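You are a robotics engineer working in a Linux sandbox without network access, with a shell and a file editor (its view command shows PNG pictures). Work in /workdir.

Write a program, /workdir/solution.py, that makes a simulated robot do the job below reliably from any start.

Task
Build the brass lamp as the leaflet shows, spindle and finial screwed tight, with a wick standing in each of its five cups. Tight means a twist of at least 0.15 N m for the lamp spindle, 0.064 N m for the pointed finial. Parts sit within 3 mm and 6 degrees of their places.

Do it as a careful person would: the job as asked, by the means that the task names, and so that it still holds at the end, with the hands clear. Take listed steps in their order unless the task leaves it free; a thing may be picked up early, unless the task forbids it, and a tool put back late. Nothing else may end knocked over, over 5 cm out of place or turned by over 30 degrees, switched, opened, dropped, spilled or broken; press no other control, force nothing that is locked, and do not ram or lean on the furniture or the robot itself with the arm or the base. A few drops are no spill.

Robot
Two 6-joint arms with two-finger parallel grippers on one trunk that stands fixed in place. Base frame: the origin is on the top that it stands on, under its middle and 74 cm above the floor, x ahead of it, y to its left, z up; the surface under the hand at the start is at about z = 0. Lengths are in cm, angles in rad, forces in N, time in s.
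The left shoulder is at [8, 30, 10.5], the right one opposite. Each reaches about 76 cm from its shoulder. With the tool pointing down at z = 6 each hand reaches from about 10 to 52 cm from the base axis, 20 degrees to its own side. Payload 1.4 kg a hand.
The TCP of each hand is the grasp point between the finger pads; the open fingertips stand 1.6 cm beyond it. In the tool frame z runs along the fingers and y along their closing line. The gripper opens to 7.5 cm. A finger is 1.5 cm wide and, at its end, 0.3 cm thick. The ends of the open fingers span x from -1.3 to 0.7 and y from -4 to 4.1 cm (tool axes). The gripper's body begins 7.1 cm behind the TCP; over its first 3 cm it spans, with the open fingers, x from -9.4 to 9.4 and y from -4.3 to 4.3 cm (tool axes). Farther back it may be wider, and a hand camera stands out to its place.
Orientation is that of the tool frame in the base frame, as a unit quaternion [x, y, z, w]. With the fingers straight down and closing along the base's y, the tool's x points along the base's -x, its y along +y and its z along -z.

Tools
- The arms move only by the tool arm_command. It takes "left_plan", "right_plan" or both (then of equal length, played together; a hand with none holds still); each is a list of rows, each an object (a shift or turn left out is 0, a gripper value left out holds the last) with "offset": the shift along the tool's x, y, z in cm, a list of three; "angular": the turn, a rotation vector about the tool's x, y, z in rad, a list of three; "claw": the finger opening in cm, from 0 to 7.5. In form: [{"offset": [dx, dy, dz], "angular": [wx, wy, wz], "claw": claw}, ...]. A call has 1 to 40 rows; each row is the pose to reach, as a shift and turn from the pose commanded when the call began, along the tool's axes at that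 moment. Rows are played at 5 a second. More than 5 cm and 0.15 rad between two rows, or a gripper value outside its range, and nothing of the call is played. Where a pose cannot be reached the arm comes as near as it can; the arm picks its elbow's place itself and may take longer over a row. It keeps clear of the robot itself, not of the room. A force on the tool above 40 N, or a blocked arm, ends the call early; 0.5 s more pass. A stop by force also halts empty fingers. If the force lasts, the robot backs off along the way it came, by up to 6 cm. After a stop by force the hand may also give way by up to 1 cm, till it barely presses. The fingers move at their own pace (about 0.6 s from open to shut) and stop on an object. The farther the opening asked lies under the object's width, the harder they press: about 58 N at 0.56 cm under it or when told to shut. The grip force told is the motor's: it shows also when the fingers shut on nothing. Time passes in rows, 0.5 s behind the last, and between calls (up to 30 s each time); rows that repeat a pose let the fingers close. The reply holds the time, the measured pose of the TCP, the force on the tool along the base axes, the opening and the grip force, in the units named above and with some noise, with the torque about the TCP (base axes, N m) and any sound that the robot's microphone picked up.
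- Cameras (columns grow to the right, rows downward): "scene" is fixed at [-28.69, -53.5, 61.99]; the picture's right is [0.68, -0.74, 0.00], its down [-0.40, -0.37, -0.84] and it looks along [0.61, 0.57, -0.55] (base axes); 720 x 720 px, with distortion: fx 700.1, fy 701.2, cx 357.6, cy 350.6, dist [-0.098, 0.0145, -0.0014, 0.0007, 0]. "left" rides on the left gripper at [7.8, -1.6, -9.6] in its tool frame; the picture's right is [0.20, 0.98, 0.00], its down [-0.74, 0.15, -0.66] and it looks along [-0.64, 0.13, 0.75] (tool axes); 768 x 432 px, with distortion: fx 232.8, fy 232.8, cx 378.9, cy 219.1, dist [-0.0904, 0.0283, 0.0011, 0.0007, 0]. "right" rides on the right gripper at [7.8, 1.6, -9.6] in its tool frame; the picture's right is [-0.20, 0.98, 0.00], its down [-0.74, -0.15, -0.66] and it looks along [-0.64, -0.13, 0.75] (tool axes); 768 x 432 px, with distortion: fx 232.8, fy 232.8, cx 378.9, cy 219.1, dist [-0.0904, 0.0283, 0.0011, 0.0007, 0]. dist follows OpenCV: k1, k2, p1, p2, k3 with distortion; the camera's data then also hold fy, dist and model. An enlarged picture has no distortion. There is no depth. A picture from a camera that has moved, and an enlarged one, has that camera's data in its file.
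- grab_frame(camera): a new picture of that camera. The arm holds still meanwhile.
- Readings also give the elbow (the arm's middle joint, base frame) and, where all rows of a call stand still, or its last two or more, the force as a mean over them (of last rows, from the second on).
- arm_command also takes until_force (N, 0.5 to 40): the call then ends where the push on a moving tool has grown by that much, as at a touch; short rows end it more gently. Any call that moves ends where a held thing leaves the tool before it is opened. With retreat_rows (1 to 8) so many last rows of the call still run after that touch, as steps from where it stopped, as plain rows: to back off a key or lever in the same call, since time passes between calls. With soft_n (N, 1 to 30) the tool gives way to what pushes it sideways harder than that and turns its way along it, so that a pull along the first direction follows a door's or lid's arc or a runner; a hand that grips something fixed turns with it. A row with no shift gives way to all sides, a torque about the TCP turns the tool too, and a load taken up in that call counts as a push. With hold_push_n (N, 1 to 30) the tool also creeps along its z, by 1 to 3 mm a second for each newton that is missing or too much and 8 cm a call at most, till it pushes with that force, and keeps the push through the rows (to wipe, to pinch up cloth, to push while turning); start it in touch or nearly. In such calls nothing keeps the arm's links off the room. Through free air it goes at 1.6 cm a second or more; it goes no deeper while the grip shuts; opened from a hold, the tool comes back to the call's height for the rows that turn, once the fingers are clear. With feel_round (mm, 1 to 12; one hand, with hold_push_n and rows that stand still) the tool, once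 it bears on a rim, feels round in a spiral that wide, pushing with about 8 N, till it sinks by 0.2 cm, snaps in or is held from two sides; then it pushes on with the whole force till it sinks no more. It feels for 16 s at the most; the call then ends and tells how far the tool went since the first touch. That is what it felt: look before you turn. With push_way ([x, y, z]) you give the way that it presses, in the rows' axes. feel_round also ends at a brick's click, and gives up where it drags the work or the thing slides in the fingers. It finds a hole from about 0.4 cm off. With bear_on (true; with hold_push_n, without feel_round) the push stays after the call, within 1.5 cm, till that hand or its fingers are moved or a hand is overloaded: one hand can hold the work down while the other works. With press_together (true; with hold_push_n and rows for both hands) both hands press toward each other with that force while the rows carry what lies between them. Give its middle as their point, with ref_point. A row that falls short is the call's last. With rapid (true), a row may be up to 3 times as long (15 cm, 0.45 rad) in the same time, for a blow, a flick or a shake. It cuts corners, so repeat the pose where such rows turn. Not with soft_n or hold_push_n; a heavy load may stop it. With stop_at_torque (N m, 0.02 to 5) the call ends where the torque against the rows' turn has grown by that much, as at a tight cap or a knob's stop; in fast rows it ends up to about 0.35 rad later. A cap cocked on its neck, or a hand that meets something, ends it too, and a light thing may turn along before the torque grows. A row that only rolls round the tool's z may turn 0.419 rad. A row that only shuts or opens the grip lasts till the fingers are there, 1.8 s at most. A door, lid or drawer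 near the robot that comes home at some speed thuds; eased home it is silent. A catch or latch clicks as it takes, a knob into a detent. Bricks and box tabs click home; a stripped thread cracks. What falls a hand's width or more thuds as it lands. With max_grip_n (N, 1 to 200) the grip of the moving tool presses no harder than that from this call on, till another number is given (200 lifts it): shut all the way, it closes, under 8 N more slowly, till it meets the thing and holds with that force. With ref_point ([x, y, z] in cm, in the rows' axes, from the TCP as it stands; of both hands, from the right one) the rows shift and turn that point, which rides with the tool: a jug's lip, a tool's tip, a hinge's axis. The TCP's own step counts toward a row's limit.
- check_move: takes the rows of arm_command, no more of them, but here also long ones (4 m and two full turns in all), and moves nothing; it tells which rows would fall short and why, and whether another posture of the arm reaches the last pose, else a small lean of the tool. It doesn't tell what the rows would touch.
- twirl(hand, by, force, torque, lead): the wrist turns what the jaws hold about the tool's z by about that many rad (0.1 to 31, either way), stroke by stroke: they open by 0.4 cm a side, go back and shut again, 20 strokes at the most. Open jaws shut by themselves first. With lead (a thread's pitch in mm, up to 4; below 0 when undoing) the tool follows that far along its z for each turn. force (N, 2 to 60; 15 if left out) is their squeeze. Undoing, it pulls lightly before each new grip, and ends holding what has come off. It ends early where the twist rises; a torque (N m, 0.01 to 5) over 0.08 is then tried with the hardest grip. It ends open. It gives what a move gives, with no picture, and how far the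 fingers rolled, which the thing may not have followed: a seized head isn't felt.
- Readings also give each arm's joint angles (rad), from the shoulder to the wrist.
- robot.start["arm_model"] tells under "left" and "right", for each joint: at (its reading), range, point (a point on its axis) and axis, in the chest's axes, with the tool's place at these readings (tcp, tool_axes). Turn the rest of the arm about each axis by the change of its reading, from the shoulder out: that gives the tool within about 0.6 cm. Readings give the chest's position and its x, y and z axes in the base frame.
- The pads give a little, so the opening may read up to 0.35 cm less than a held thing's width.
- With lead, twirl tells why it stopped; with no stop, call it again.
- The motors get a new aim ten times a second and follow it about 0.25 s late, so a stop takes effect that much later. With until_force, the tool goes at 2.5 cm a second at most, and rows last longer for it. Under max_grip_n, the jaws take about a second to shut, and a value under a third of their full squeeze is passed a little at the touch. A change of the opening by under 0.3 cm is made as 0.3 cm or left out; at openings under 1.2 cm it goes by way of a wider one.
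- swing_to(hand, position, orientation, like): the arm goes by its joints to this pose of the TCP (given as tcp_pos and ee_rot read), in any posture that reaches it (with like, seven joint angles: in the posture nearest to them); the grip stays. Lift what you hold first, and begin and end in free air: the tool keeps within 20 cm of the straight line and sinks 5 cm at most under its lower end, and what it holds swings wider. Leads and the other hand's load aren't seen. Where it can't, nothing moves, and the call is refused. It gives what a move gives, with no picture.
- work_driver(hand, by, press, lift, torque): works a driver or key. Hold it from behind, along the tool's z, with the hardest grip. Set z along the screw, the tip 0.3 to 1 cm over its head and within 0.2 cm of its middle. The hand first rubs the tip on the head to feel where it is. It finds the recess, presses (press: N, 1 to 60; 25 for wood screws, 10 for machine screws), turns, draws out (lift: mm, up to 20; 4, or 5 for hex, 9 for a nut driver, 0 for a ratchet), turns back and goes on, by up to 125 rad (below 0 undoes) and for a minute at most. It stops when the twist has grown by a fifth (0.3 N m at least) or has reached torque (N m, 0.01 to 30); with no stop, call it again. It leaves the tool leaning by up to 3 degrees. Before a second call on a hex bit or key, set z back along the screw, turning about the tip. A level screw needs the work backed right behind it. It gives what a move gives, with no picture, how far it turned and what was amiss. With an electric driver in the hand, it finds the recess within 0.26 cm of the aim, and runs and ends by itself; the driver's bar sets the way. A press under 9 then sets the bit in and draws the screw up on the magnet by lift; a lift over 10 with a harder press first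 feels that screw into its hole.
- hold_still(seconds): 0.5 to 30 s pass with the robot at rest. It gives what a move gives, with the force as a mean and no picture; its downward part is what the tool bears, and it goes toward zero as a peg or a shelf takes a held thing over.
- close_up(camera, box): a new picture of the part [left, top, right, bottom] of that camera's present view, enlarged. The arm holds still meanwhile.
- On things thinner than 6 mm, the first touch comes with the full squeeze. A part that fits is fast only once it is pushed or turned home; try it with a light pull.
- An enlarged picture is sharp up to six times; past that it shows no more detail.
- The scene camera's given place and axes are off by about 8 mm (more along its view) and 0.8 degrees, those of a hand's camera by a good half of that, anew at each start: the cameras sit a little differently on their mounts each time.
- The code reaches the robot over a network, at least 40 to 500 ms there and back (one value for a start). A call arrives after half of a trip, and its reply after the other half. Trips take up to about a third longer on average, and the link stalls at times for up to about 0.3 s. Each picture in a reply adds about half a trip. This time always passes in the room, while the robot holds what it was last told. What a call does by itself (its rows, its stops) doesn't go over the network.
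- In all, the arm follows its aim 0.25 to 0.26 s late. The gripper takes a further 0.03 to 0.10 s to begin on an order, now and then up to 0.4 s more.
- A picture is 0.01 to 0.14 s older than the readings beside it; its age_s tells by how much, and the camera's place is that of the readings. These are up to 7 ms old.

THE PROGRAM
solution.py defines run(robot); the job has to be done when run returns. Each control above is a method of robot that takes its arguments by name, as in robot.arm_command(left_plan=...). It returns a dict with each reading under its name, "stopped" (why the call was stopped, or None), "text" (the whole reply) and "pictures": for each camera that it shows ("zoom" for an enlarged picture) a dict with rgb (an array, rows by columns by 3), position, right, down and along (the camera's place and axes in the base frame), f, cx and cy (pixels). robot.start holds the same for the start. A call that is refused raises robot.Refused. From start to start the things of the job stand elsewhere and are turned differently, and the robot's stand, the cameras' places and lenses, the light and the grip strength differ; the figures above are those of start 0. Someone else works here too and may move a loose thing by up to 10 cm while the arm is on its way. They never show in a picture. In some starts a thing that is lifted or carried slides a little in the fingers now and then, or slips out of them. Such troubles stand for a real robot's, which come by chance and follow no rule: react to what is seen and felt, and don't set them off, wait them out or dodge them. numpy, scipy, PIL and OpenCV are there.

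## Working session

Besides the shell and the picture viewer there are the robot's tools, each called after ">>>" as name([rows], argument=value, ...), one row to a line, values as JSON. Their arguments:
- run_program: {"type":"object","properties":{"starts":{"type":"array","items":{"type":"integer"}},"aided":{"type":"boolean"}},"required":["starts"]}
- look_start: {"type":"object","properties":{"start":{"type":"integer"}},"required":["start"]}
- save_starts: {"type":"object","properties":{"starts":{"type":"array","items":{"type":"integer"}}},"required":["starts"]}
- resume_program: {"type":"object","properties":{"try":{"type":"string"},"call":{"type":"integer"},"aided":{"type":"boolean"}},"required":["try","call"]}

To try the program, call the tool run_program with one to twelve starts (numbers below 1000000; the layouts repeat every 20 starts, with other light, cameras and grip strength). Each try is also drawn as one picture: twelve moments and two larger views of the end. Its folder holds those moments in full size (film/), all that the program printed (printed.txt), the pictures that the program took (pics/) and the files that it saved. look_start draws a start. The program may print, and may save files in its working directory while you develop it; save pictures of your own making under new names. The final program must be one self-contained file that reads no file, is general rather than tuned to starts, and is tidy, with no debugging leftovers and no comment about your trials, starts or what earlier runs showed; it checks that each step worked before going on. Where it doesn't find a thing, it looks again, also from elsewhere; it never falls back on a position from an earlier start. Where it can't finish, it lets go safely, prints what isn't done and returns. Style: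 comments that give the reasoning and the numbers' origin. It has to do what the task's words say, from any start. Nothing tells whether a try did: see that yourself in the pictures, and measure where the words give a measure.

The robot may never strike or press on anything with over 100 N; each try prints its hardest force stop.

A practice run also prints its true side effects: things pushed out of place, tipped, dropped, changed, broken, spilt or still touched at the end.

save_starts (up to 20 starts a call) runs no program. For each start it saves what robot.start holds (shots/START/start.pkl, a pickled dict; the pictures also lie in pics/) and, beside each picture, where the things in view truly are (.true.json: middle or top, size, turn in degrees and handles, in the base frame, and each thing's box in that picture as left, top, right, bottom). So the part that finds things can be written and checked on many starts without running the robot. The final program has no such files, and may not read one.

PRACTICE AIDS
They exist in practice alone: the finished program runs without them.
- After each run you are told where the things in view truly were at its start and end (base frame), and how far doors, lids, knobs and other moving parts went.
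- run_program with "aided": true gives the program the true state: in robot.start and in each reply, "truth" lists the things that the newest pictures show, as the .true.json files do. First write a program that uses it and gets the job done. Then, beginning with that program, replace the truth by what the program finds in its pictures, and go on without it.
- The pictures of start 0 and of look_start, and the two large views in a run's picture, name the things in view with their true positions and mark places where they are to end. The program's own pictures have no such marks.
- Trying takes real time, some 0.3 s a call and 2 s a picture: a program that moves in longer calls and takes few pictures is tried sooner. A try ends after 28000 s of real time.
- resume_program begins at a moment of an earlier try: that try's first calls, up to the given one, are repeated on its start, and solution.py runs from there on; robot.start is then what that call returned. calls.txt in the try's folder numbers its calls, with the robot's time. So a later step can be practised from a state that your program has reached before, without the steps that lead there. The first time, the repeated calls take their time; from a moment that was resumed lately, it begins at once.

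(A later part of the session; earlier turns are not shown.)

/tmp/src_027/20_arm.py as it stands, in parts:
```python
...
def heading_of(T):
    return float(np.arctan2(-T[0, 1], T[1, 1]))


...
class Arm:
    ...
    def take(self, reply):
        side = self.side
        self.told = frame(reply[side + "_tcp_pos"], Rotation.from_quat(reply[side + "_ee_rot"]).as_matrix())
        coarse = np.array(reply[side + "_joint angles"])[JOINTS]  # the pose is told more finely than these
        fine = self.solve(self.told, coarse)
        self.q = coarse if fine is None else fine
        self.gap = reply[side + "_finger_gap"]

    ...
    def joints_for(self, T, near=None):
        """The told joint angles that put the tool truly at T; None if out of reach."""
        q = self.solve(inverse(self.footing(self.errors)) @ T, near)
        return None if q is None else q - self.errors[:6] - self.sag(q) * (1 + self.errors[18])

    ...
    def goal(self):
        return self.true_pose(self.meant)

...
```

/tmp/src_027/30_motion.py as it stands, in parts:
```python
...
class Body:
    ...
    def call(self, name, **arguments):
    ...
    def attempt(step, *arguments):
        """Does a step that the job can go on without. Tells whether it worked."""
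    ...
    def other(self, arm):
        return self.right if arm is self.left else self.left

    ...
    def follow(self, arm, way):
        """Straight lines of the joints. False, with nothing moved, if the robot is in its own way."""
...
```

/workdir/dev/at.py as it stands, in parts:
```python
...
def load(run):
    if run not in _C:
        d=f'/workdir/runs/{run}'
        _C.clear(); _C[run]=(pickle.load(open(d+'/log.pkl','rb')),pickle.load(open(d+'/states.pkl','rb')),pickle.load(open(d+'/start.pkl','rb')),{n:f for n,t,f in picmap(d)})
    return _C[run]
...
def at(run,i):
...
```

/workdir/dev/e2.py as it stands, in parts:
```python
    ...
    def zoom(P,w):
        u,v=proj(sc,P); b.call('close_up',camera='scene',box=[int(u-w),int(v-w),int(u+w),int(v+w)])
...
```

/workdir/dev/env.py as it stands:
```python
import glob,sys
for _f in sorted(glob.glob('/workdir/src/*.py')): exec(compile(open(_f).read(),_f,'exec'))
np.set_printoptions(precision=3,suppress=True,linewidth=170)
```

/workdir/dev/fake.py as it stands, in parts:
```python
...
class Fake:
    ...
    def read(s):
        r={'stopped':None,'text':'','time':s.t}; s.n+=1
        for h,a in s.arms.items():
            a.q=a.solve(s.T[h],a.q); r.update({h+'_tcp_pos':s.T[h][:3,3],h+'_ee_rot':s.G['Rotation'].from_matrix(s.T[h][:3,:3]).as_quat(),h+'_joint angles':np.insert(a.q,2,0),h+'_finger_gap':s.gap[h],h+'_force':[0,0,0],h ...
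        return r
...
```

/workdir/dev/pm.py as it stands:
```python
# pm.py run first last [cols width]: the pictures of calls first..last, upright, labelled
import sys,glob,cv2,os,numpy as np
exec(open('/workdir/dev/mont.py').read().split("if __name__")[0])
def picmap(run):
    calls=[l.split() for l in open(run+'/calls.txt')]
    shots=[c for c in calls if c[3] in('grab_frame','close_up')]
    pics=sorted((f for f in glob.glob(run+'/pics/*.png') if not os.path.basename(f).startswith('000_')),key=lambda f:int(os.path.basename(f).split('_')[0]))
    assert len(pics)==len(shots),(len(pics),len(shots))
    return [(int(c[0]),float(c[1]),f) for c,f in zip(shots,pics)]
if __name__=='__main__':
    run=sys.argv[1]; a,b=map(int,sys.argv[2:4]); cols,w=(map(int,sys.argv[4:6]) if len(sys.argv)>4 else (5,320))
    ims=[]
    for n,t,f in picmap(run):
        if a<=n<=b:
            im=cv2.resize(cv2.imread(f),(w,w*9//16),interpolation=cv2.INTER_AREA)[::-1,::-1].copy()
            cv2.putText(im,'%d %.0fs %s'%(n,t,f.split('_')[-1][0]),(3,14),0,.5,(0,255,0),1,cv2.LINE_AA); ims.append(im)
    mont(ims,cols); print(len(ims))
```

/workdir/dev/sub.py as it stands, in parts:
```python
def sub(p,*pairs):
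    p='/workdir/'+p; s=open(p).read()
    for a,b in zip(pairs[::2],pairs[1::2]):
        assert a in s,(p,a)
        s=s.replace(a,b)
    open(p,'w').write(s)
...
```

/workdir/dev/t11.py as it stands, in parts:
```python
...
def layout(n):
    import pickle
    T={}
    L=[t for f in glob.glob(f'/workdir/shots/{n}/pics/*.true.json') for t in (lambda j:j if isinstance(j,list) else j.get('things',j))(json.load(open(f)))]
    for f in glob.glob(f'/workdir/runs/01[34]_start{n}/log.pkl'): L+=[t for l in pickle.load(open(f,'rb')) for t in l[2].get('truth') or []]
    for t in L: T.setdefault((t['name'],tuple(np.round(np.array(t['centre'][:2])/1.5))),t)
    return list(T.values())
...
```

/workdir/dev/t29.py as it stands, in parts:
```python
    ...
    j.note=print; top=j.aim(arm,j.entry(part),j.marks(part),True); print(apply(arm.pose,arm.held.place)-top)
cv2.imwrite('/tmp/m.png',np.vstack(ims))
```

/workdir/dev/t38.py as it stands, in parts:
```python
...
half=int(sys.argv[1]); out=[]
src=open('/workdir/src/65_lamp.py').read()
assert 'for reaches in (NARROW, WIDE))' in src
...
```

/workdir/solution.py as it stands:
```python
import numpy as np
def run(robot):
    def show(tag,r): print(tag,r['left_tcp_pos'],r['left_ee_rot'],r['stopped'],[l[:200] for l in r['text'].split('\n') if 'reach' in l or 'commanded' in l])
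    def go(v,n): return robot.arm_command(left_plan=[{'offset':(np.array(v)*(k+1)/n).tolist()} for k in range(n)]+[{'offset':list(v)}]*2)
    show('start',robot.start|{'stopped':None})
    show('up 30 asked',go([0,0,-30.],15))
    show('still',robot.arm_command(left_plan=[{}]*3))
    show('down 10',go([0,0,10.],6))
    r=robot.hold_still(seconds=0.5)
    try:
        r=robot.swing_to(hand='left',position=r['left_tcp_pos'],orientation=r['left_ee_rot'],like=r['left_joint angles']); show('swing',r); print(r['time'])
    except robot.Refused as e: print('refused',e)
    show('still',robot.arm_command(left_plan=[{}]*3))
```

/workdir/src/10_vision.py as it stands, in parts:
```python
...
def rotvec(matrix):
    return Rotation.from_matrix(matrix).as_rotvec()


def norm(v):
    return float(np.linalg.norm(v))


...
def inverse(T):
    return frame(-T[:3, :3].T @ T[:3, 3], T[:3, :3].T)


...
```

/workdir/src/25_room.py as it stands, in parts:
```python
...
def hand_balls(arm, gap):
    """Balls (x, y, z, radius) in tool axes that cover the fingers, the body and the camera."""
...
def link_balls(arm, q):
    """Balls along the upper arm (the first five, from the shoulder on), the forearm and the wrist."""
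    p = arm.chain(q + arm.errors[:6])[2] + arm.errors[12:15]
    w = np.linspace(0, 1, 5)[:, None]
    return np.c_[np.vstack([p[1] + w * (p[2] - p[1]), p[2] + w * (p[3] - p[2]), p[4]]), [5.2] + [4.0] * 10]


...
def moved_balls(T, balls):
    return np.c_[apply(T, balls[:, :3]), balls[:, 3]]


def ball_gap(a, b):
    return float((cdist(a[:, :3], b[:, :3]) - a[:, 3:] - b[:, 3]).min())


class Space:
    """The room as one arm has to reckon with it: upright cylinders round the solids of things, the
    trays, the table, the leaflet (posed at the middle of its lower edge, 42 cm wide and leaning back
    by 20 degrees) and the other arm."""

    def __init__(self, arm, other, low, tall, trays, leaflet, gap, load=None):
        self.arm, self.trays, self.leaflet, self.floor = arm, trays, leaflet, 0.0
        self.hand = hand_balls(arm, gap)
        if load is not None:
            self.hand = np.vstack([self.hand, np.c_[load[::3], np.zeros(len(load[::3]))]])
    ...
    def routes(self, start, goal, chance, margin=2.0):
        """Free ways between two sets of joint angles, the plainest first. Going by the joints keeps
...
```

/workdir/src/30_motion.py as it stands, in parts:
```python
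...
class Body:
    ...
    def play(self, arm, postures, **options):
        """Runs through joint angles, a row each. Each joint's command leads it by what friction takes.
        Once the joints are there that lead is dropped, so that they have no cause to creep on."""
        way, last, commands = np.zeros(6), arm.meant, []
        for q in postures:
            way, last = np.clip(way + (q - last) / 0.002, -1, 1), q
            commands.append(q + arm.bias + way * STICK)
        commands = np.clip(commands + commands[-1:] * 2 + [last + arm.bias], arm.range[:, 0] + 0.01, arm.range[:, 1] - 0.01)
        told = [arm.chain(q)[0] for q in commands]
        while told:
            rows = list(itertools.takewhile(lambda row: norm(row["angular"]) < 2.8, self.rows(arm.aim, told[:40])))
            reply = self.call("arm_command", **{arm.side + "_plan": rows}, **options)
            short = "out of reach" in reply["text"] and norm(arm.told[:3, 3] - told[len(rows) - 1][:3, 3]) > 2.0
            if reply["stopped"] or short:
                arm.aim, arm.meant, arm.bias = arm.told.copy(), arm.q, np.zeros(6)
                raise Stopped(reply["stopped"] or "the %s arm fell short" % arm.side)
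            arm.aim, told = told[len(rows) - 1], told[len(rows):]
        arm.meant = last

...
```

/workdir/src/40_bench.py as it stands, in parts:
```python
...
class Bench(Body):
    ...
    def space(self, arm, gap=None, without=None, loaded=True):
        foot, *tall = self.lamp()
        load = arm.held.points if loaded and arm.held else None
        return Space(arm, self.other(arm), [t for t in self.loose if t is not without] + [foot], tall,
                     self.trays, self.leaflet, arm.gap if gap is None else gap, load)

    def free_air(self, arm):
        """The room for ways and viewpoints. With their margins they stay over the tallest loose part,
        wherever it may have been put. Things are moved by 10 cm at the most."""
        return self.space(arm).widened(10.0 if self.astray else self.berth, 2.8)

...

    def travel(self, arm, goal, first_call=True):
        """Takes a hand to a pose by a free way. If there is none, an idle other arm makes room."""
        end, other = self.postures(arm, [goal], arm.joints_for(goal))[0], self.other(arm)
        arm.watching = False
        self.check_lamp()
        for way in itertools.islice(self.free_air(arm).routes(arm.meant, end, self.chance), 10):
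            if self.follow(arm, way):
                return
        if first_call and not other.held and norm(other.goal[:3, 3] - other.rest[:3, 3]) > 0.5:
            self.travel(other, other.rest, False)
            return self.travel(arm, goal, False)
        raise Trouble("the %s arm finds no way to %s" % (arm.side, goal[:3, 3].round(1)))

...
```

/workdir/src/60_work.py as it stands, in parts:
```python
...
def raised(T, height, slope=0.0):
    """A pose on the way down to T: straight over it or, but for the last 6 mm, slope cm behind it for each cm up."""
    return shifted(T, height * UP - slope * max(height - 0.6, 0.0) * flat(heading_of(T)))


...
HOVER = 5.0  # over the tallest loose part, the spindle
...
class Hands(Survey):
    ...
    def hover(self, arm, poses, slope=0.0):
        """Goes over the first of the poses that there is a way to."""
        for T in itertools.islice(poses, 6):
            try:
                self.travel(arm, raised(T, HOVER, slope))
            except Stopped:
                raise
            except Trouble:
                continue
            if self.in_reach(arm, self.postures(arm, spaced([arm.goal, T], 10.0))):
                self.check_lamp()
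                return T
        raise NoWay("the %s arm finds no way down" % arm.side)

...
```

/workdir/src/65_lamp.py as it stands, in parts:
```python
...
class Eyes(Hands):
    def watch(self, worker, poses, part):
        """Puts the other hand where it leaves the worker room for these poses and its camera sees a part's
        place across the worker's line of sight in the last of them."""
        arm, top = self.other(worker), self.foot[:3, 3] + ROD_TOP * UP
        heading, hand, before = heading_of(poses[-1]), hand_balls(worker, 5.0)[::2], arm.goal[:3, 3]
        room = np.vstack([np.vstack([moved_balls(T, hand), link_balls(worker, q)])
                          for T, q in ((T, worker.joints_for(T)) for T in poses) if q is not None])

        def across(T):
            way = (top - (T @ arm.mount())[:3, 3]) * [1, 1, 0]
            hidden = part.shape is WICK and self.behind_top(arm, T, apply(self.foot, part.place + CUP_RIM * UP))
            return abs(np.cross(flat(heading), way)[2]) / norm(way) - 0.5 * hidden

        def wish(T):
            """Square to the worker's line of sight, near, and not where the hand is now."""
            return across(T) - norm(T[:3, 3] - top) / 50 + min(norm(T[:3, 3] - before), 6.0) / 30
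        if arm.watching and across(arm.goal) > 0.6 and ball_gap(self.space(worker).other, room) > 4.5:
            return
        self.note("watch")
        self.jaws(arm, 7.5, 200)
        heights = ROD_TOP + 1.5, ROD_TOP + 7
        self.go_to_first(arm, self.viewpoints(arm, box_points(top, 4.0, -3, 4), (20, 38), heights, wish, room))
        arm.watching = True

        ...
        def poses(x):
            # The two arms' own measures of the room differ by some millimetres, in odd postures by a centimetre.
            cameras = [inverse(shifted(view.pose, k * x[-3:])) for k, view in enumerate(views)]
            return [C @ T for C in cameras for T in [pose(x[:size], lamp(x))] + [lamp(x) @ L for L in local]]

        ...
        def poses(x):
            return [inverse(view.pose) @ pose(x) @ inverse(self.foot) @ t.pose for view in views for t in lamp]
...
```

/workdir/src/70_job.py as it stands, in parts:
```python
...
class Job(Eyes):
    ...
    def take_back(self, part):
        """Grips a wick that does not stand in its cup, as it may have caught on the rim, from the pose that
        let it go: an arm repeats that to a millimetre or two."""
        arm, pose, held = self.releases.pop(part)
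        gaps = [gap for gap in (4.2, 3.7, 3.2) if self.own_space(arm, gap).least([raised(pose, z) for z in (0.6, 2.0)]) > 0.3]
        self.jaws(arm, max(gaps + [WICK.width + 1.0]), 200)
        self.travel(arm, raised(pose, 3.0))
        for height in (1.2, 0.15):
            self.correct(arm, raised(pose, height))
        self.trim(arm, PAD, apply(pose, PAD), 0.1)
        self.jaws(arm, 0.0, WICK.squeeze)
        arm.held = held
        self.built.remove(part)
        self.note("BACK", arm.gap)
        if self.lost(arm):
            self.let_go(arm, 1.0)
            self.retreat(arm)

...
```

```bash
cd /workdir && cat runs/030_start0/calls.txt; cat > /tmp/a7.py <<'EOF'
exec(open('/workdir/dev/at.py').read())
def gap(j):
    B=[np.vstack([link_balls(a,a.q),moved_balls(a.pose,hand_balls(a,a.gap))]) for a in(j.left,j.right)]
    D=cdist(B[0][:,:3],B[1][:,:3])-B[0][:,3:]-B[1][:,3]; a,b=np.unravel_index(D.argmin(),D.shape)
    name=lambda k,arm:('link%d'%k if k<11 else 'hand%s'%hand_balls(arm,arm.gap)[k-11].round(1))
    return '%.1f %s | %s'%(D.min(),name(a,j.left),name(b,j.right))
for run,calls in(('029_start91',(1255,1257)),('029_start93',(980,982,984,1513,1515)),('029_start92',(806,807))):
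    for c in calls:
        j=at(run,c); r=load(run)[0][c-1][2]; print(run,c,gap(j),r.get('left_force'),r.get('right_force'))
EOF
python3 /tmp/a7.py; grep "SABOT\|SEATED\|BACK\|Trouble\|STOP\|WAYS\|REARR\|DOWN\|FOUND\|HEARD\|BLOCK" runs/029_start92/notes.txt | cut -c1-130 | head -42
```

```text
1 1.5 s arm_command
2 2.8 s arm_command
3 5.0 s arm_command
4 6.1 s hold_still
5 6.9 s swing_to
6 8.1 s arm_command
029_start91 1255 -0.2 hand[-7.6  4.8 -5.   0. ] | hand[-8.4  4.5 -7.4  1. ] [-0.9, 14.1, 0.3] [1.2, -14.2, -0.5]
029_start91 1257 -0.3 hand[-6.6  5.  -5.   0. ] | hand[-8.4  4.5 -7.4  1. ] [-1.7, 17.9, -1.3] [2.4, -18.9, 2.5]
029_start93 980 0.6 hand[-8.4 -4.5 -7.4  1. ] | hand[-8.4  6.2 -7.4  1. ] [-0.2, 13.6, 2.5] [1.4, -14.0, -0.8]
029_start93 982 0.7 hand[-8.4 -3.4 -7.4  1. ] | hand[-7.6  4.8 -5.   0. ] [-1.3, 21.9, 7.3] [3.0, -22.5, -5.3]
029_start93 984 0.4 hand[-8.4 -1.1 -7.4  1. ] | hand[-6.1  4.8 -4.   0. ] [-7.5, 19.4, -1.0] [5.8, -18.4, -0.6]
029_start93 1513 -0.2 hand[-8.5 -4.  -6.   0. ] | hand[-8.4  3.8 -7.4  1. ] [-6.2, 9.9, -1.7] [7.6, -8.5, 4.6]
029_start93 1515 -0.5 hand[-8.5 -4.  -6.   0. ] | hand[-8.4  3.8 -7.4  1. ] [-8.6, 14.6, -9.0] [9.6, -16.5, 9.0]
029_start92 806 -0.1 hand[-8.4 -4.6 -7.4  1. ] | hand[-7.2  6.2 -7.4  1. ] [-8.5, 12.7, 0.1] [8.1, -11.7, -1.0]
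029_start92 807 -0.5 hand[-8.4 -4.6 -7.4  1. ] | hand[-7.2  6.2 -7.4  1. ] [-12.7, 15.1, -2.1] [10.6, -12.3, 0.2]
555 946s Trouble the lamp spindle does not get tight
771 1432s SABOTAGE rim (-0.5, 0)
788 1453s SEATED None [(17.5, 68)]
794 1460s SEATED None [(17.5, 68)]
800 1475s SEATED None [(17.5, 68)]
800 1475s Trouble the ghee wick is not where it should be
809 1504s BACK 2.12
816 1511s DOWN ghee wick [33.9  29.4   2.92] 34.00 2.14
816 1511s Trouble the ghee wick is not between the fingers
1254 2235s BLOCKED ghee wick
1272 2256s SEATED None [(17.2, 85), (19.4, 6)]
1278 2273s SEATED None [(17.2, 85), (19.4, 6)]
1284 2291s SEATED None [(17.2, 85), (19.4, 6)]
1284 2291s Trouble the ghee wick is not where it should be
1285 2294s Trouble the left arm cannot reach [36.7 10.5 21.7]
1441 2570s SEATED None [(17.2, 85), (19.4, 6)]
1447 2605s SEATED None [(17.2, 85), (19.4, 6)]
1453 2623s SEATED None [(17.2, 85), (19.4, 6)]
1453 2623s Trouble the ghee wick is not where it should be
2028 3675s HEARD heard: thud
2042 3689s Trouble the ghee wick does not lie in the fingers as it should
2049 3698s DOWN ghee wick [34.18 29.3   2.43] 30.00 0.79
2069 3727s FOUND ghee wick [33.27 26.49  1.24] 91.96
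2069 3727s FOUND ghee wick [34.9  28.97  1.21] 91.83
2133 3842s FOUND ghee wick [38.17 13.13  0.81] 89.56
2175 3915s SEATED (array([0.06, 0.06, 0.11]), 0.9) [(17.8, 0)]
2194 3944s SABOTAGE near 7.20
2194 3944s WAYS 10
2204 3963s Trouble dropped
2222 3988s FOUND ghee wick [31.6   0.89  0.94] 94.53
2222 3988s REARRANGE ghee wick [38.17 13.13  0.81] 89.56 0.00 0.00 1.70
2241 4033s DOWN ghee wick [15.75 11.74  2.11] -30.00 18.88
2261 4063s FOUND ghee wick [15.75 11.91  1.61] 3.37
2299 4125s SEATED (array([-0.09,  0.12,  0.1 ]), 0.4) [(17.8, 0), (17.8, 0)]
2299 4125s REARRANGE ghee wick [31.6   0.89  0.94] 94.53 1.57 0.00 1.70
2307 4140s Trouble the ghee wick is not where it should be
2323 4161s FOUND ghee wick [30.8   0.69  1.58] 1.63
2323 4161s REARRANGE ghee wick [30.8   0.69  1.58] 1.63 0.00 0.00 1.70
2361 4208s DOWN ghee wick [17.74  6.61  2.46] 42.00 1.54
2381 4236s FOUND ghee wick [17.87  7.16  1.6 ] 1.79
2420 4299s BLOCKED ghee wick
2436 4317s SEATED (array([-0.11,  0.06,  0.09]), 0.4) [(17.8, 0), (17.8, 0), (17.8, 0)]
```

```bash
cd /workdir && cat > /tmp/s.py <<'EOF'
exec(open('dev/sub.py').read())
sub('src/30_motion.py','''            short = "out of reach" in reply["text"] and norm(arm.told[:3, 3] - told[len(rows) - 1][:3, 3]) > 2.0
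            if reply["stopped"] or short:
''','''            miss = inverse(arm.told) @ told[len(rows) - 1]
            # Sag and friction are worth 1.5 cm and 0.06 rad at most. An arm that is farther off leans on something
            # or cannot reach, and only a pose that is given outright makes sure what it is commanded to now.
            short = not reply["stopped"] and (norm(miss[:3, 3]) > 2.2 or norm(rotvec(miss[:3, :3])) > 0.1)
            if short:
                position, orientation, like = (reply[arm.side + key] for key in ("_tcp_pos", "_ee_rot", "_joint angles"))
                self.attempt(lambda: self.call("swing_to", hand=arm.side, position=position, orientation=orientation, like=like))
            if reply["stopped"] or short:
''')
sub('src/25_room.py','''class Space:
''','''def room_for(arm, poses):
    """Balls that cover an arm, with its fingers well open, in those of the poses that it can take."""
    hand = hand_balls(arm, 5.0)[::2]
    return np.vstack([np.vstack([moved_balls(T, hand), link_balls(arm, q)])
                      for T, q in ((T, arm.joints_for(T)) for T in poses) if q is not None])


class Space:
''')
sub('src/40_bench.py','''    def travel(self, arm, goal, first_call=True):
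        """Takes a hand to a pose by a free way. If there is none, an idle other arm makes room."""
''','''    def travel(self, arm, goal, then=(), first_call=True):
        """Takes a hand to a pose by a free way. If there is none, or no room there and for the poses
        that it then goes on to, an idle other arm makes room."""
''','''        for way in itertools.islice(self.free_air(arm).routes(arm.meant, end, self.chance), 10):
            if self.follow(arm, way):
                return
''','''        space = self.free_air(arm)
        if ball_gap(room_for(arm, [goal, *then]), space.other) > 2.5:
            for way in itertools.islice(space.routes(arm.meant, end, self.chance), 10):
                if self.follow(arm, way):
                    return
''','''            self.travel(other, other.rest, False)
            return self.travel(arm, goal, False)
''','''            self.travel(other, other.rest, first_call=False)
            return self.travel(arm, goal, then, first_call=False)
''')
sub('src/60_work.py','self.travel(arm, raised(T, HOVER, slope))','self.travel(arm, raised(T, HOVER, slope), [T])')
sub('src/65_lamp.py','''        heading, hand, before = heading_of(poses[-1]), hand_balls(worker, 5.0)[::2], arm.goal[:3, 3]
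        room = np.vstack([np.vstack([moved_balls(T, hand), link_balls(worker, q)])
                          for T, q in ((T, worker.joints_for(T)) for T in poses) if q is not None])
''','''        heading, room, before = heading_of(poses[-1]), room_for(worker, poses), arm.goal[:3, 3]
''')
sub('src/70_job.py','arm, pose, held = self.releases.pop(part)','arm, pose, held = self.releases[part]',
'self.travel(arm, raised(pose, 3.0))','self.travel(arm, raised(pose, 3.0), [pose])',
'''        arm.held = held
        self.built.remove(part)
''','''        arm.held = held
        self.built.remove(part)
        del self.releases[part]
''')
EOF
python3 /tmp/s.py; grep -n "travel(" src/*.py | cut -c1-150; grep -n "stroke\|gap \|sweep\|Trouble\|tight" runs/029_start92/notes.txt | awk -F: '{print $2}' | awk '$1>400 && $1<640' | cut -c1-150 | tail -45
```

```text
src/40_bench.py:79:    def travel(self, arm, goal, then=(), first_call=True):
src/40_bench.py:91:            self.travel(other, other.rest, first_call=False)
src/40_bench.py:92:            return self.travel(arm, goal, then, first_call=False)
src/40_bench.py:97:            self.travel(arm, arm.rest)
src/40_bench.py:140:                return self.travel(arm, T)
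src/60_work.py:195:                self.travel(arm, raised(T, HOVER, slope), [T])
src/70_job.py:92:        self.travel(arm, carrying(arm.held.pose, entry + 3.0 * UP, *stance))
src/70_job.py:234:        self.travel(arm, raised(pose, 3.0), [pose])
src/70_job.py:310:        self.travel(arm, grip_pose(kind, seat + (gap + 1.0) * UP - 3.5 * flat(middle), middle, tilt))
437 610s sweep [ 46.   114.79  -5.53]
454 639s stroke 13.00 119.86 [-0.92  0.66 -0.03] [-0.5 -2.6  0.3] 0.00 2.41
460 657s stroke 13.00 119.91 [-0.99  0.66 -0.09] [-1.1 -3.5 -2.7] 0.02 2.41
464 673s stroke 13.00 120.02 [-1.1   0.71 -0.26] [-1.2  2.   2.8] 0.03 2.41
468 688s stroke 13.00 119.96 [-0.96  0.67  0.02] [-1.7 -3.7 -2.6] 0.02 2.44
472 702s stroke 13.00 120.02 [-0.97  0.67  0.03] [0.4 1.5 3.8] 0.05 2.41
476 718s stroke 13.00 119.81 [-0.97  0.78 -0.07] [-0.9 -2.9 -0.4] 0.00 2.41
478 719s gap 0.51 (array([32.8 ,  7.15, 16.74]), array([-0.02,  0.02,  0.06]), 0.9268846926120019)
481 732s stroke 13.00 120.01 [-0.94  0.7   0.05] [-0.9 -2.8 -1.8] 0.04 2.44
485 746s stroke 13.00 120.02 [-0.97  0.73  0.01] [-0.4 -3.9 -2.9] 0.05 2.44
490 762s stroke 13.00 119.71 [-1.09  0.75 -0.23] [-0.3 -3.4 -2.3] 0.08 2.41
494 776s stroke 13.00 119.85 [-1.09  0.73 -0.31] [-0.5 -2.6 -0.2] 0.02 2.41
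500 793s stroke 13.00 119.82 [-1.03  0.73  0.01] [-0.4 -3.2 -0.8] 0.06 2.44
504 807s stroke 13.00 119.92 [-1.1   0.78 -0.2 ] [ 0.1 -0.5 -0.3] 0.03 2.41
506 809s gap 0.00 (array([32.85,  7.16, 16.38]), array([-0.02,  0.01, -0.31]), 0.40456927504607226)
510 822s stroke 38.00 28.24 [-0.21  0.29  0.08] [0.1 0.4 0. ] -0.06 2.44
514 833s stroke 38.00 28.04 [-0.29  0.27 -0.13] [-2.2 -2.2 -0.9] 0.06 2.44
518 844s stroke 38.00 28.02 [-0.23  0.31  0.14] [-2.5 -3.2  0. ] -0.03 2.41
522 856s stroke 38.00 27.98 [-0.3   0.36  0.11] [-1.7 -2.3  0.7] 0.04 2.41
526 867s stroke 38.00 28.41 [-0.19  0.26  0.1 ] [-1.1 -1.8  0.3] -0.02 2.41
530 878s stroke 38.00 28.07 [-0.28  0.35  0.11] [-1.6 -1.8 -1. ] 0.04 2.41
534 889s stroke 38.00 28.46 [-0.29  0.28  0.1 ] [0.2 1.3 3.1] 0.00 2.41
538 900s stroke 38.00 28.17 [-0.33  0.27 -0.02] [1.3 0.8 0.9] -0.03 2.41
542 912s stroke 38.00 27.70 [-0.38  0.31 -0.02] [-1.  -1.5 -1.2] 0.05 2.41
546 922s stroke 38.00 27.92 [-0.4   0.31  0.04] [ 0.2 -0.1 -0.7] 0.02 2.41
550 934s stroke 38.00 27.92 [-0.31  0.25  0.06] [ 0.1 -0.6 -1. ] 0.04 2.41
554 945s stroke 38.00 28.40 [-0.24  0.28  0.1 ] [-0.6  0.7  2.6] 0.03 2.41
555 946s Trouble the lamp spindle does not get tight
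559 950s sweep [ 46.   114.76  -5.56]
572 974s stroke 13.00 120.15 [-1.07  0.72 -0.17] [ 0.1 -4.5 -2.1] 0.01 2.44
576 990s stroke 13.00 120.24 [-0.85  0.58 -0.03] [-0.8 -0.5  0.3] 0.01 2.41
580 1004s stroke 13.00 98.82 [-0.79  0.4  -0.03] [-0.1  1.1  1.4] -0.15 2.41
582 1006s gap 0.06 (array([32.89,  7.27, 16.78]), array([-0.01, -0.  ,  0.08]), 0.0686384856414655)
586 1020s stroke 38.00 16.36 [-0.2   0.21 -0.01] [ 0.6  0.2 -0.1] 0.05 2.41
591 1028s stroke 38.00 1.43 [-0.01  0.1   0.  ] [-1.5 -0.8 -2.2] -0.02 2.44
596 1035s stroke 38.00 0.75 [0.01 0.1  0.15] [-1.8 -1.9 -2.5] -0.08 2.44
597 1036s tight lamp spindle
639 1093s sweep [ 54.   111.97  -2.62]
```

```bash
cd /workdir && sed -n 30,70p dev/t11.py; cat dev/fake.py | head -40; cat > /tmp/a8.py <<'EOF'
# gap between the arms at the end of every logged move of ordinary runs
exec(open('/workdir/dev/at.py').read())
import glob,os
for d in sorted(glob.glob('/workdir/runs/02[38]*')):
    run=os.path.basename(d); log,S,_,_=load(run); g=[]
    for i in range(130,len(log)-1):
        if log[i][0]=='arm_command' and log[i-1][0]=='check_move' and i+1 in S:
            j=at(run,i+1); arm=j.left if 'left_plan' in log[i][1] else j.right
            g.append(ball_gap(room_for(arm,[arm.goal]),j.space(arm).other))
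    print(run[4:],len(g),np.sort(g)[:3].round(1),end='; ')
EOF
OMP_NUM_THREADS=1 python3 /tmp/a8.py
```

```text
    def check_place(s,*a): pass
    def check_hold(s,*a): return 0
    def aim(s,arm,target,marks,afresh=False):
        if abs(target[2]-s.seat())<.01 and s.seat()>16 and arm.held.shape is not WICK: arm.held.pose=inverse(arm.pose)@frame(apply(s.foot,target)+.6*UP)
        return apply(s.foot,target)
    def inspect(s,arms,part,above=0,yaws=0): return apply(s.foot,part.place)+above*UP,np.array([0,0,above]),0
    def look(s,*a): pass
    def jaws(s,arm,o,f=None):
        super().jaws(arm,o,f)
        if o==0: s.robot.gap[arm.side]=arm.gap=2.5 if arm.goal[2,3]>15 else arm.gap-1.6
    def stroke(s,arm,kind,place,tilt,headings,grip,twist,advance):
        s.k=getattr(s,'k',0)+1
        if s.k%8==1: super().stroke(arm,kind,place,tilt,headings,grip,twist,advance)
        return grip>15
    def note(s,*w):
        if w[0] in('grasp',): s.out.append('%s %d/%d'%(w[1][:4],*w[2]))
        if w[0]=='sweep': s.out.append('sweep t%d %d'%(w[1][0],w[1][1]-w[1][2]))
        if w[0]=='watch': s.out.append('W')
        if w[0]=='low': s.out.append('(%.1f)'%w[1])
        if w[0] in('TROUBLE','REARRANGE','BLOCKED'): s.out.append('%s %s'%w[:2])
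    def bring(s,arm,part):
        h=super().bring(arm,part)
        if arm.held.shape is WICK: s.out.append('>%s%d'%(arm.side[0],np.degrees(h[0])))
        return h
for n in map(int,sys.argv[1:]):
    r=Fake(n,globals()); t=time.time(); j=J(r); j.n=n; j.out=[]
    try: j.build()
    except Trouble as e: j.out.append('FAIL %s'%e)
    print(n,'%.0fs sim %.0f checks %d'%(time.time()-t,r.t,j.checks),' '.join(j.out),flush=True)
"""Kinematic stand-in for the robot: checks planning code without the simulator."""
import pickle,numpy as np
class Fake:
    class Refused(Exception): pass
    def __init__(s,n,G):
        s.start=pickle.load(open(f'/workdir/shots/{n}/start.pkl','rb')); s.G=G
        s.arms={h:G['Arm'](h,s.start) for h in('left','right')}; s.T={h:a.home.copy() for h,a in s.arms.items()}; s.gap={h:7.5 for h in s.arms}; s.t=0; s.n=0
    def read(s):
        r={'stopped':None,'text':'','time':s.t}; s.n+=1
        for h,a in s.arms.items():
            a.q=a.solve(s.T[h],a.q); r.update({h+'_tcp_pos':s.T[h][:3,3],h+'_ee_rot':s.G['Rotation'].from_matrix(s.T[h][:3,:3]).as_quat(),h+'_joint angles':np.insert(a.q,2,0),h+'_finger_gap':s.gap[h],h+'_force':[0,0,0],h+'_wrist_torque':[0,0,0],h+'_grasp_force':0})
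        return r
    def arm_command(s,**k):
        G=s.G
        for h in s.arms:
            rows=k.get(h+'_plan')
            if rows:
                assert len(rows)<=40; last=np.eye(4); s.t+=len(rows)*.2+.7
                for r in rows:
                    S=G['frame'](r.get('offset',[0,0,0]),G['rot'](r.get('angular',[0.,0,0])))
                    assert G['norm'](S[:3,3]-last[:3,3])<5 and G['norm'](G['rotvec'](S[:3,:3]@last[:3,:3].T))<.15,(G['norm'](S[:3,3]-last[:3,3]),G['norm'](G['rotvec'](S[:3,:3]@last[:3,:3].T))); last=S; s.arms[h].q=s.arms[h].solve(s.T[h]@S,s.arms[h].q)
                    if 'claw' in r: s.gap[h]=r['claw'] if r['claw']>0 else s.gap[h]
                s.T[h]=s.T[h]@last
        return s.read()
    def check_move(s,**k): return {'stopped':None,'text':'every row is in reach'}
start63 39 [5.6 6.3 6.4]; start66 59 [6.  6.  6.2]; start67 41 [6.5 6.6 6.9]; start69 56 [4.9 5.6 5.9]; start71 37 [5.6 5.7 5.7]; start73 41 [5.6 6.  6.4]; start75 37 [5.9 6.4 6.7]; start79 36 [5.8 7.  7. ]; start89 83 [1.  5.  5.9]; start90 93 [4.2 5.  5.1]; 
```

```bash
cd /workdir && export OMP_NUM_THREADS=1; (timeout 500 python3 dev/t11.py 1 5 9 2>&1 | cut -c1-60,330-520 & timeout 500 python3 dev/t11.py 12 16 19 2>&1 | cut -c1-60,330-520; wait); python3 dev/final.py; cp solution.py /tmp/final_031.py; rm -rf /tmp/src_031; cp -r src /tmp/src_031
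```

```text
12 37s sim 650 checks 53 W drip 1/46 (4.2) bell -69/46 (1.6)
16 33s sim 658 checks 52 W drip -1/46 (4.2) W bell -69/46 (1
19 32s sim 662 checks 53 W drip 0/46 (4.2) W bell -70/46 (1.
1 35s sim 661 checks 52 W drip 8/42 (4.8) bell -77/46 (1.6) 
5 31s sim 650 checks 50 W drip 0/46 (4.2) W bell -70/46 (1.6
Trouble with the ghee wick: the ghee wick is not found.
Trouble with the ghee wick: the ghee wick is not found.
Trouble with the ghee wick: the ghee wick is not found.
Trouble with the ghee wick: the ghee wick is not found.
Trouble with the ghee wick: the ghee wick is not found.
Trouble with the ghee wick: the ghee wick is not found.
Trouble with the ghee wick: the ghee wick is not found.
Trouble with the ghee wick: the ghee wick is not found.
Trouble with the ghee wick: the ghee wick is not found.
Trouble with the ghee wick: the ghee wick is not found.
9 39s sim 621 checks 49 W drip 3/42 (4.8) bell -69/46 (1.6) 
unknown set() unused globals set()
2451 lines; longest 131 over 130: 1 over 140: 0
[]
```

```bash
cd /workdir && python3 - <<'EOF'
import sys; sys.argv=['x']
exec(open('dev/t11.py').read())
print({tuple(np.round(np.array(t['centre'][:2])/2)) for t in layout(9) if t['name']=='ghee wick'})
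EOF
cmp solution.py /tmp/final_031.py && echo same
```

```text
{(np.float64(11.0), np.float64(-10.0)), (np.float64(11.0), np.float64(-15.0)), (np.float64(12.0), np.float64(-5.0)), (np.float64(12.0), np.float64(-8.0))}
same
```

>>> run_program(starts=[116,117,118,119,120,121])

```text
start 116: the program ran to its end; ended at 1707 s after 912 calls; force stops 0; side effects: none; picture: runs/031_start116/film.png
truly, at the start (base frame, cm): lamp foot middle [28.3, 1.5, 9.2], turned -80.0 degrees; drip dish middle [36.4, 35.9, 1.2], turned -96.0 degrees; bell piece middle [24.9, 22.5, 1.5], turned -96.0 degrees; vase piece middle [36.8, 20.8, 2.0], turned -96.0 degrees; fluted ball middle [25.8, 38.5, 1.4], turned -96.0 degrees; wide ring middle [25.6, 30.5, 1.0], turned -96.0 degrees; lotus piece middle [32.9, 26.6, 1.5], turned -96.0 degrees; five-cup oil dish middle [33.1, -30.7, 1.1], turned -103.0 degrees; ghee wick middle [26.2, -13.0, 1.9], turned 77.0 degrees; ghee wick middle [25.1, -17.8, 1.9], turned 77.0 degrees; ghee wick middle [24.0, -22.7, 1.9], turned 77.0 degrees; ghee wick middle [22.9, -27.6, 1.9], turned 77.0 degrees; ghee wick middle [21.8, -32.5, 1.9], turned 77.0 degrees; lamp spindle middle [39.2, -17.4, 2.6], turned 77.0 degrees; pointed finial middle [32.9, -16.0, 2.4], turned 77.0 degrees; red tray middle [31.7, 29.9, 0.6], turned -96.0 degrees
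truly, at the end (base frame, cm): lamp foot middle [28.2, 1.5, 9.2], turned -80.0 degrees; drip dish middle [28.1, 1.5, 4.0], turned -148.0 degrees; bell piece middle [28.2, 1.6, 5.9], turned -75.0 degrees; vase piece middle [28.3, 1.5, 8.6], turned -129.0 degrees; fluted ball middle [28.2, 1.6, 11.2], turned 174.0 degrees; wide ring middle [28.3, 1.6, 12.8], turned -102.0 degrees; lotus piece middle [28.2, 1.6, 14.5], turned -144.0 degrees; five-cup oil dish middle [28.6, 1.8, 16.3], turned -50.0 degrees; ghee wick middle [32.1, 5.0, 17.8], turned 87.0 degrees; ghee wick middle [26.2, 6.2, 17.8], turned 56.0 degrees; ghee wick middle [32.6, -1.3, 17.8], turned 150.0 degrees; ghee wick middle [23.0, 1.1, 17.8], turned 179.0 degrees; ghee wick middle [27.0, -3.7, 17.8], turned -174.0 degrees; lamp spindle middle [28.2, 1.5, 19.1], turned 98.0 degrees; pointed finial middle [28.2, 1.5, 22.4], turned 135.0 degrees; red tray middle [31.7, 29.9, 0.6], turned -96.0 degrees
Trouble with the ghee wick: the ghee wick is not where it should be.
The lamp is built.

start 117: the program ran to its end; ended at 1716 s after 926 calls; force stops 0; side effects: none; picture: runs/031_start117/film.png
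truly, at the start (base frame, cm): lamp foot middle [31.6, 1.6, 9.2], turned 45.0 degrees; drip dish middle [36.7, 35.7, 1.2], turned -87.0 degrees; bell piece middle [27.4, 20.7, 1.5], turned -87.0 degrees; vase piece middle [39.4, 20.8, 2.0], turned -87.0 degrees; fluted ball middle [25.8, 36.7, 1.4], turned -87.0 degrees; wide ring middle [26.8, 28.7, 1.0], turned -87.0 degrees; lotus piece middle [34.7, 25.9, 1.5], turned -87.0 degrees; five-cup oil dish middle [35.6, -30.0, 1.1], turned -82.0 degrees; ghee wick middle [22.9, -15.8, 1.9], turned 98.0 degrees; ghee wick middle [23.6, -20.7, 1.9], turned 98.0 degrees; ghee wick middle [24.2, -25.7, 1.9], turned 98.0 degrees; ghee wick middle [24.9, -30.6, 1.9], turned 98.0 degrees; ghee wick middle [25.6, -35.6, 1.9], turned 98.0 degrees; lamp spindle middle [36.6, -15.4, 2.6], turned 98.0 degrees; pointed finial middle [30.2, -16.3, 2.4], turned 98.0 degrees; red tray middle [33.0, 29.0, 0.6], turned -87.0 degrees
truly, at the end (base frame, cm): lamp foot middle [31.6, 1.6, 9.2], turned 44.0 degrees; drip dish middle [31.5, 1.6, 4.0], turned -134.0 degrees; bell piece middle [31.6, 1.6, 5.9], turned -64.0 degrees; vase piece middle [31.6, 1.7, 8.6], turned -122.0 degrees; fluted ball middle [31.6, 1.6, 11.2], turned -121.0 degrees; wide ring middle [31.6, 1.6, 12.8], turned -129.0 degrees; lotus piece middle [31.6, 1.6, 14.5], turned -130.0 degrees; five-cup oil dish middle [31.9, 2.1, 16.3], turned -35.0 degrees; ghee wick middle [34.4, 6.0, 17.8], turned 130.0 degrees; ghee wick middle [36.5, 0.2, 17.8], turned 160.0 degrees; ghee wick middle [28.3, 5.7, 17.8], turned 169.0 degrees; ghee wick middle [31.6, -3.7, 17.8], turned 180.0 degrees; ghee wick middle [26.5, -0.1, 17.8], turned -156.0 degrees; lamp spindle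 middle [31.6, 1.6, 19.1], turned 94.0 degrees; pointed finial middle [31.6, 1.6, 22.4], turned 122.0 degrees; red tray middle [33.0, 29.0, 0.6], turned -87.0 degrees
Trouble with the wide ring: stopped in row 6 (left hand): the held thing left the tool; the commanded pose is now the measured one.
The lamp is built.

start 118: the program ran to its end; ended at 1882 s after 909 calls; force stops 0; side effects: none; picture: runs/031_start118/film.png
truly, at the start (base frame, cm): lamp foot middle [23.7, 12.1, 9.2], turned 88.0 degrees; drip dish middle [35.8, 43.0, 1.2], turned -93.0 degrees; bell piece middle [25.0, 29.1, 1.5], turned -93.0 degrees; vase piece middle [36.9, 27.9, 2.0], turned -93.0 degrees; fluted ball middle [25.1, 45.1, 1.4], turned -93.0 degrees; wide ring middle [25.3, 37.1, 1.0], turned -93.0 degrees; lotus piece middle [32.8, 33.5, 1.5], turned -93.0 degrees; five-cup oil dish middle [34.3, -19.2, 1.1], turned -95.0 degrees; ghee wick middle [24.9, -2.6, 1.9], turned 85.0 degrees; ghee wick middle [24.5, -7.6, 1.9], turned 85.0 degrees; ghee wick middle [24.1, -12.6, 1.9], turned 85.0 degrees; ghee wick middle [23.7, -17.6, 1.9], turned 85.0 degrees; ghee wick middle [23.3, -22.6, 1.9], turned 85.0 degrees; lamp spindle middle [38.4, -5.2, 2.6], turned 85.0 degrees; pointed finial middle [31.9, -4.7, 2.4], turned 85.0 degrees; red tray middle [31.4, 36.7, 0.6], turned -93.0 degrees
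truly, at the end (base frame, cm): lamp foot middle [23.7, 12.2, 9.2], turned 88.0 degrees; drip dish middle [23.7, 12.1, 4.0], turned -138.0 degrees; bell piece middle [23.8, 12.2, 5.9], turned -88.0 degrees; vase piece middle [23.7, 12.2, 8.6], turned -137.0 degrees; fluted ball middle [23.7, 12.2, 11.2], turned -177.0 degrees; wide ring middle [23.7, 12.2, 12.8], turned -122.0 degrees; lotus piece middle [23.7, 12.2, 14.5], turned -147.0 degrees; five-cup oil dish middle [24.1, 12.6, 16.3], turned -49.0 degrees; ghee wick middle [27.5, 15.7, 17.8], turned 87.0 degrees; ghee wick middle [21.6, 16.9, 17.8], turned 106.0 degrees; ghee wick middle [28.2, 9.5, 17.8], turned 103.0 degrees; ghee wick middle [18.6, 11.6, 17.8], turned 147.0 degrees; ghee wick middle [22.7, 7.1, 17.8], turned 177.0 degrees; lamp spindle middle [23.7, 12.2, 19.1], turned 87.0 degrees; pointed finial middle [23.7, 12.2, 22.4], turned 113.0 degrees; red tray middle [31.4, 36.7, 0.6], turned -93.0 degrees
The lamp is built.

start 119: the program ran to its end; ended at 1731 s after 1027 calls; force stops 0; side effects: none; picture: runs/031_start119/film.png
truly, at the start (base frame, cm): lamp foot middle [26.1, 2.0, 9.2], turned -56.0 degrees; drip dish middle [36.3, 36.2, 1.2], turned -89.0 degrees; bell piece middle [26.6, 21.6, 1.5], turned -89.0 degrees; vase piece middle [38.7, 21.3, 2.0], turned -89.0 degrees; fluted ball middle [25.5, 37.5, 1.4], turned -89.0 degrees; wide ring middle [26.3, 29.6, 1.0], turned -89.0 degrees; lotus piece middle [34.0, 26.5, 1.5], turned -89.0 degrees; five-cup oil dish middle [35.5, -29.6, 1.1], turned -90.0 degrees; ghee wick middle [25.0, -13.7, 1.9], turned 90.0 degrees; ghee wick middle [24.9, -18.7, 1.9], turned 90.0 degrees; ghee wick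 middle [24.8, -28.7, 1.9], turned 90.0 degrees; ghee wick middle [24.8, -33.7, 1.9], turned 90.0 degrees; lamp spindle middle [38.7, -15.3, 2.6], turned 90.0 degrees; pointed finial middle [32.2, -15.3, 2.4], turned 90.0 degrees; red tray middle [32.5, 29.7, 0.6], turned -89.0 degrees; red tray middle [32.1, -23.8, 0.6], turned -90.0 degrees
truly, at the end (base frame, cm): lamp foot middle [26.1, 2.1, 9.2], turned -56.0 degrees; drip dish middle [26.0, 2.1, 4.0], turned -146.0 degrees; bell piece middle [26.0, 2.0, 5.9], turned -75.0 degrees; vase piece middle [26.1, 2.0, 8.6], turned -134.0 degrees; fluted ball middle [26.1, 2.1, 11.2], turned -123.0 degrees; wide ring middle [26.1, 2.1, 12.8], turned -99.0 degrees; lotus piece middle [26.1, 2.0, 14.5], turned -141.0 degrees; five-cup oil dish middle [26.4, 2.5, 16.3], turned -34.0 degrees; ghee wick middle [26.3, -3.2, 17.8], turned 56.0 degrees; ghee wick middle [29.0, 6.5, 17.8], turned 100.0 degrees; ghee wick middle [22.9, 6.2, 17.8], turned 167.0 degrees; ghee wick middle [31.0, 0.6, 17.8], turned -166.0 degrees; ghee wick middle [21.2, 0.2, 17.8], turned -143.0 degrees; lamp spindle middle [26.1, 2.1, 19.1], turned 154.0 degrees; pointed finial middle [26.1, 2.1, 22.4], turned 119.0 degrees; red tray middle [32.5, 29.7, 0.6], turned -89.0 degrees
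Trouble with the ghee wick: the ghee wick is not where it should be.
The lamp is built.

start 120: the program ran to its end; ended at 1676 s after 986 calls; force stops 0; side effects: none; picture: runs/031_start120/film.png
truly, at the start (base frame, cm): lamp foot middle [27.5, 1.4, 9.2], turned 82.0 degrees; drip dish middle [36.7, 34.6, 1.2], turned -95.0 degrees; bell piece middle [25.4, 21.2, 1.5], turned -95.0 degrees; vase piece middle [37.3, 19.6, 2.0], turned -95.0 degrees; fluted ball middle [26.1, 37.2, 1.4], turned -95.0 degrees; wide ring middle [25.9, 29.2, 1.0], turned -95.0 degrees; lotus piece middle [33.3, 25.3, 1.5], turned -95.0 degrees; five-cup oil dish middle [34.9, -27.2, 1.1], turned -85.0 degrees; ghee wick middle [22.9, -12.3, 1.9], turned 95.0 degrees; ghee wick middle [23.4, -17.3, 1.9], turned 95.0 degrees; ghee wick middle [23.8, -22.2, 1.9], turned 95.0 degrees; ghee wick middle [24.2, -27.2, 1.9], turned 95.0 degrees; ghee wick middle [24.6, -32.2, 1.9], turned 95.0 degrees; lamp spindle middle [36.7, -12.7, 2.6], turned 95.0 degrees; pointed finial middle [30.2, -13.2, 2.4], turned 95.0 degrees; red tray middle [32.1, 28.6, 0.6], turned -95.0 degrees
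truly, at the end (base frame, cm): lamp foot middle [27.4, 1.5, 9.2], turned 82.0 degrees; drip dish middle [27.3, 1.5, 4.0], turned -148.0 degrees; bell piece middle [27.4, 1.5, 5.9], turned -75.0 degrees; vase piece middle [27.4, 1.5, 8.6], turned -133.0 degrees; fluted ball middle [27.4, 1.4, 11.2], turned -171.0 degrees; wide ring middle [27.4, 1.4, 12.8], turned -169.0 degrees; lotus piece middle [27.4, 1.5, 14.5], turned -143.0 degrees; five-cup oil dish middle [27.7, 1.9, 16.3], turned -37.0 degrees; ghee wick middle [30.4, 5.8, 17.8], turned 119.0 degrees; ghee wick middle [24.4, 5.7, 17.8], turned 144.0 degrees; ghee wick middle [32.2, -0.3, 17.8], turned 176.0 degrees; ghee wick middle [22.4, -0.2, 17.8], turned -163.0 degrees; ghee wick middle [27.3, -3.8, 17.8], turned -157.0 degrees; lamp spindle middle [27.4, 1.5, 19.1], turned 117.0 degrees; pointed finial middle [27.4, 1.5, 22.4], turned 130.0 degrees; red tray middle [32.1, 28.6, 0.6], turned -95.0 degrees
Trouble with the fluted ball: stopped in row 8 (left hand): the held thing left the tool; the commanded pose is now the measured one.
Trouble with the wide ring: stopped in row 7 (left hand): the held thing left the tool; the commanded pose is now the measured one.
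Trouble with the wide ring: the wide ring is not where it should be.
The lamp is built.

start 121: the program ran to its end; ended at 1765 s after 1003 calls; force stops 0; side effects: none; picture: runs/031_start121/film.png
truly, at the start (base frame, cm): lamp foot middle [34.5, 2.9, 9.2], turned -86.0 degrees; drip dish middle [34.2, 34.1, 1.2], turned -90.0 degrees; bell piece middle [24.3, 19.6, 1.5], turned -90.0 degrees; vase piece middle [36.3, 19.1, 2.0], turned -90.0 degrees; fluted ball middle [23.4, 35.6, 1.4], turned -90.0 degrees; wide ring middle [24.1, 27.6, 1.0], turned -90.0 degrees; lotus piece middle [31.8, 24.4, 1.5], turned -90.0 degrees; five-cup oil dish middle [34.9, -29.5, 1.1], turned -84.0 degrees; ghee wick middle [23.7, -24.8, 1.9], turned 96.0 degrees; ghee wick middle [24.1, -29.7, 1.9], turned 96.0 degrees; ghee wick middle [24.6, -34.7, 1.9], turned 96.0 degrees; lamp spindle middle [36.5, -15.0, 2.6], turned 96.0 degrees; pointed finial middle [30.0, -15.6, 2.4], turned 96.0 degrees; red tray middle [30.3, 27.6, 0.6], turned -90.0 degrees; red tray middle [30.8, -24.1, 0.6], turned -84.0 degrees; lamp leaflet middle [57.6, 10.5, 13.3], turned -93.0 degrees
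truly, at the end (base frame, cm): lamp foot middle [34.4, 2.9, 9.2], turned -86.0 degrees; drip dish middle [34.4, 2.9, 4.0], turned -143.0 degrees; bell piece middle [34.5, 3.0, 5.9], turned -56.0 degrees; vase piece middle [34.5, 2.9, 8.6], turned -118.0 degrees; fluted ball middle [34.4, 3.0, 11.2], turned 156.0 degrees; wide ring middle [34.5, 2.9, 12.8], turned 172.0 degrees; lotus piece middle [34.5, 2.9, 14.5], turned -125.0 degrees; five-cup oil dish middle [34.9, 3.2, 16.3], turned -61.0 degrees; ghee wick middle [38.9, 5.6, 17.8], turned 129.0 degrees; ghee wick middle [33.4, 8.2, 17.8], turned 143.0 degrees; ghee wick middle [38.3, -0.5, 17.8], turned 171.0 degrees; ghee wick middle [29.3, 3.4, 17.8], turned 141.0 degrees; ghee wick middle [32.4, -1.7, 17.8], turned 126.0 degrees; lamp spindle middle [34.4, 2.9, 19.1], turned 153.0 degrees; pointed finial middle [34.4, 2.9, 22.4], turned 105.0 degrees; red tray middle [30.3, 27.6, 0.6], turned -90.0 degrees
Trouble with the ghee wick: the ghee wick is not where it should be.
The lamp is built.
```

```bash
cd /workdir; cmp solution.py /tmp/final_031.py && echo same; ls runs/031_start116 runs/031_start116/film; cat > dev/endpic.py <<'EOF'
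# endpic.py run-prefix: the last enlarged pictures of each try (the program's last look at the wicks)
import sys,glob,cv2,os,numpy as np
rows=[]
for d in sorted(glob.glob('/workdir/runs/%s_*'%sys.argv[1])):
    z=sorted(glob.glob(d+'/pics/*zoom.png'),key=lambda f:int(os.path.basename(f).split('_')[0]))[-2:]
    ims=[cv2.resize(cv2.imread(f),(400,225),interpolation=cv2.INTER_AREA)[::-1,::-1].copy() for f in z]
    cv2.putText(ims[0],d[-3:],(3,18),0,.6,(0,255,0),2); rows.append(np.hstack(ims))
if len(rows)%2: rows.append(rows[0]*0)
cv2.imwrite('/tmp/m.png',np.vstack([np.hstack(rows[i:i+2]) for i in range(0,len(rows),2)]))
EOF
python3 dev/endpic.py 031
```

```text
same
runs/031_start116:
calls.txt
film
film.png
pics
printed.txt
solution.py

runs/031_start116/film:
00_0s.png
01_65s.png
02_103s.png
03_169s.png
04_268s.png
05_414s.png
06_572s.png
07_835s.png
08_979s.png
09_1207s.png
10_1413s.png
11_1707s.png
```

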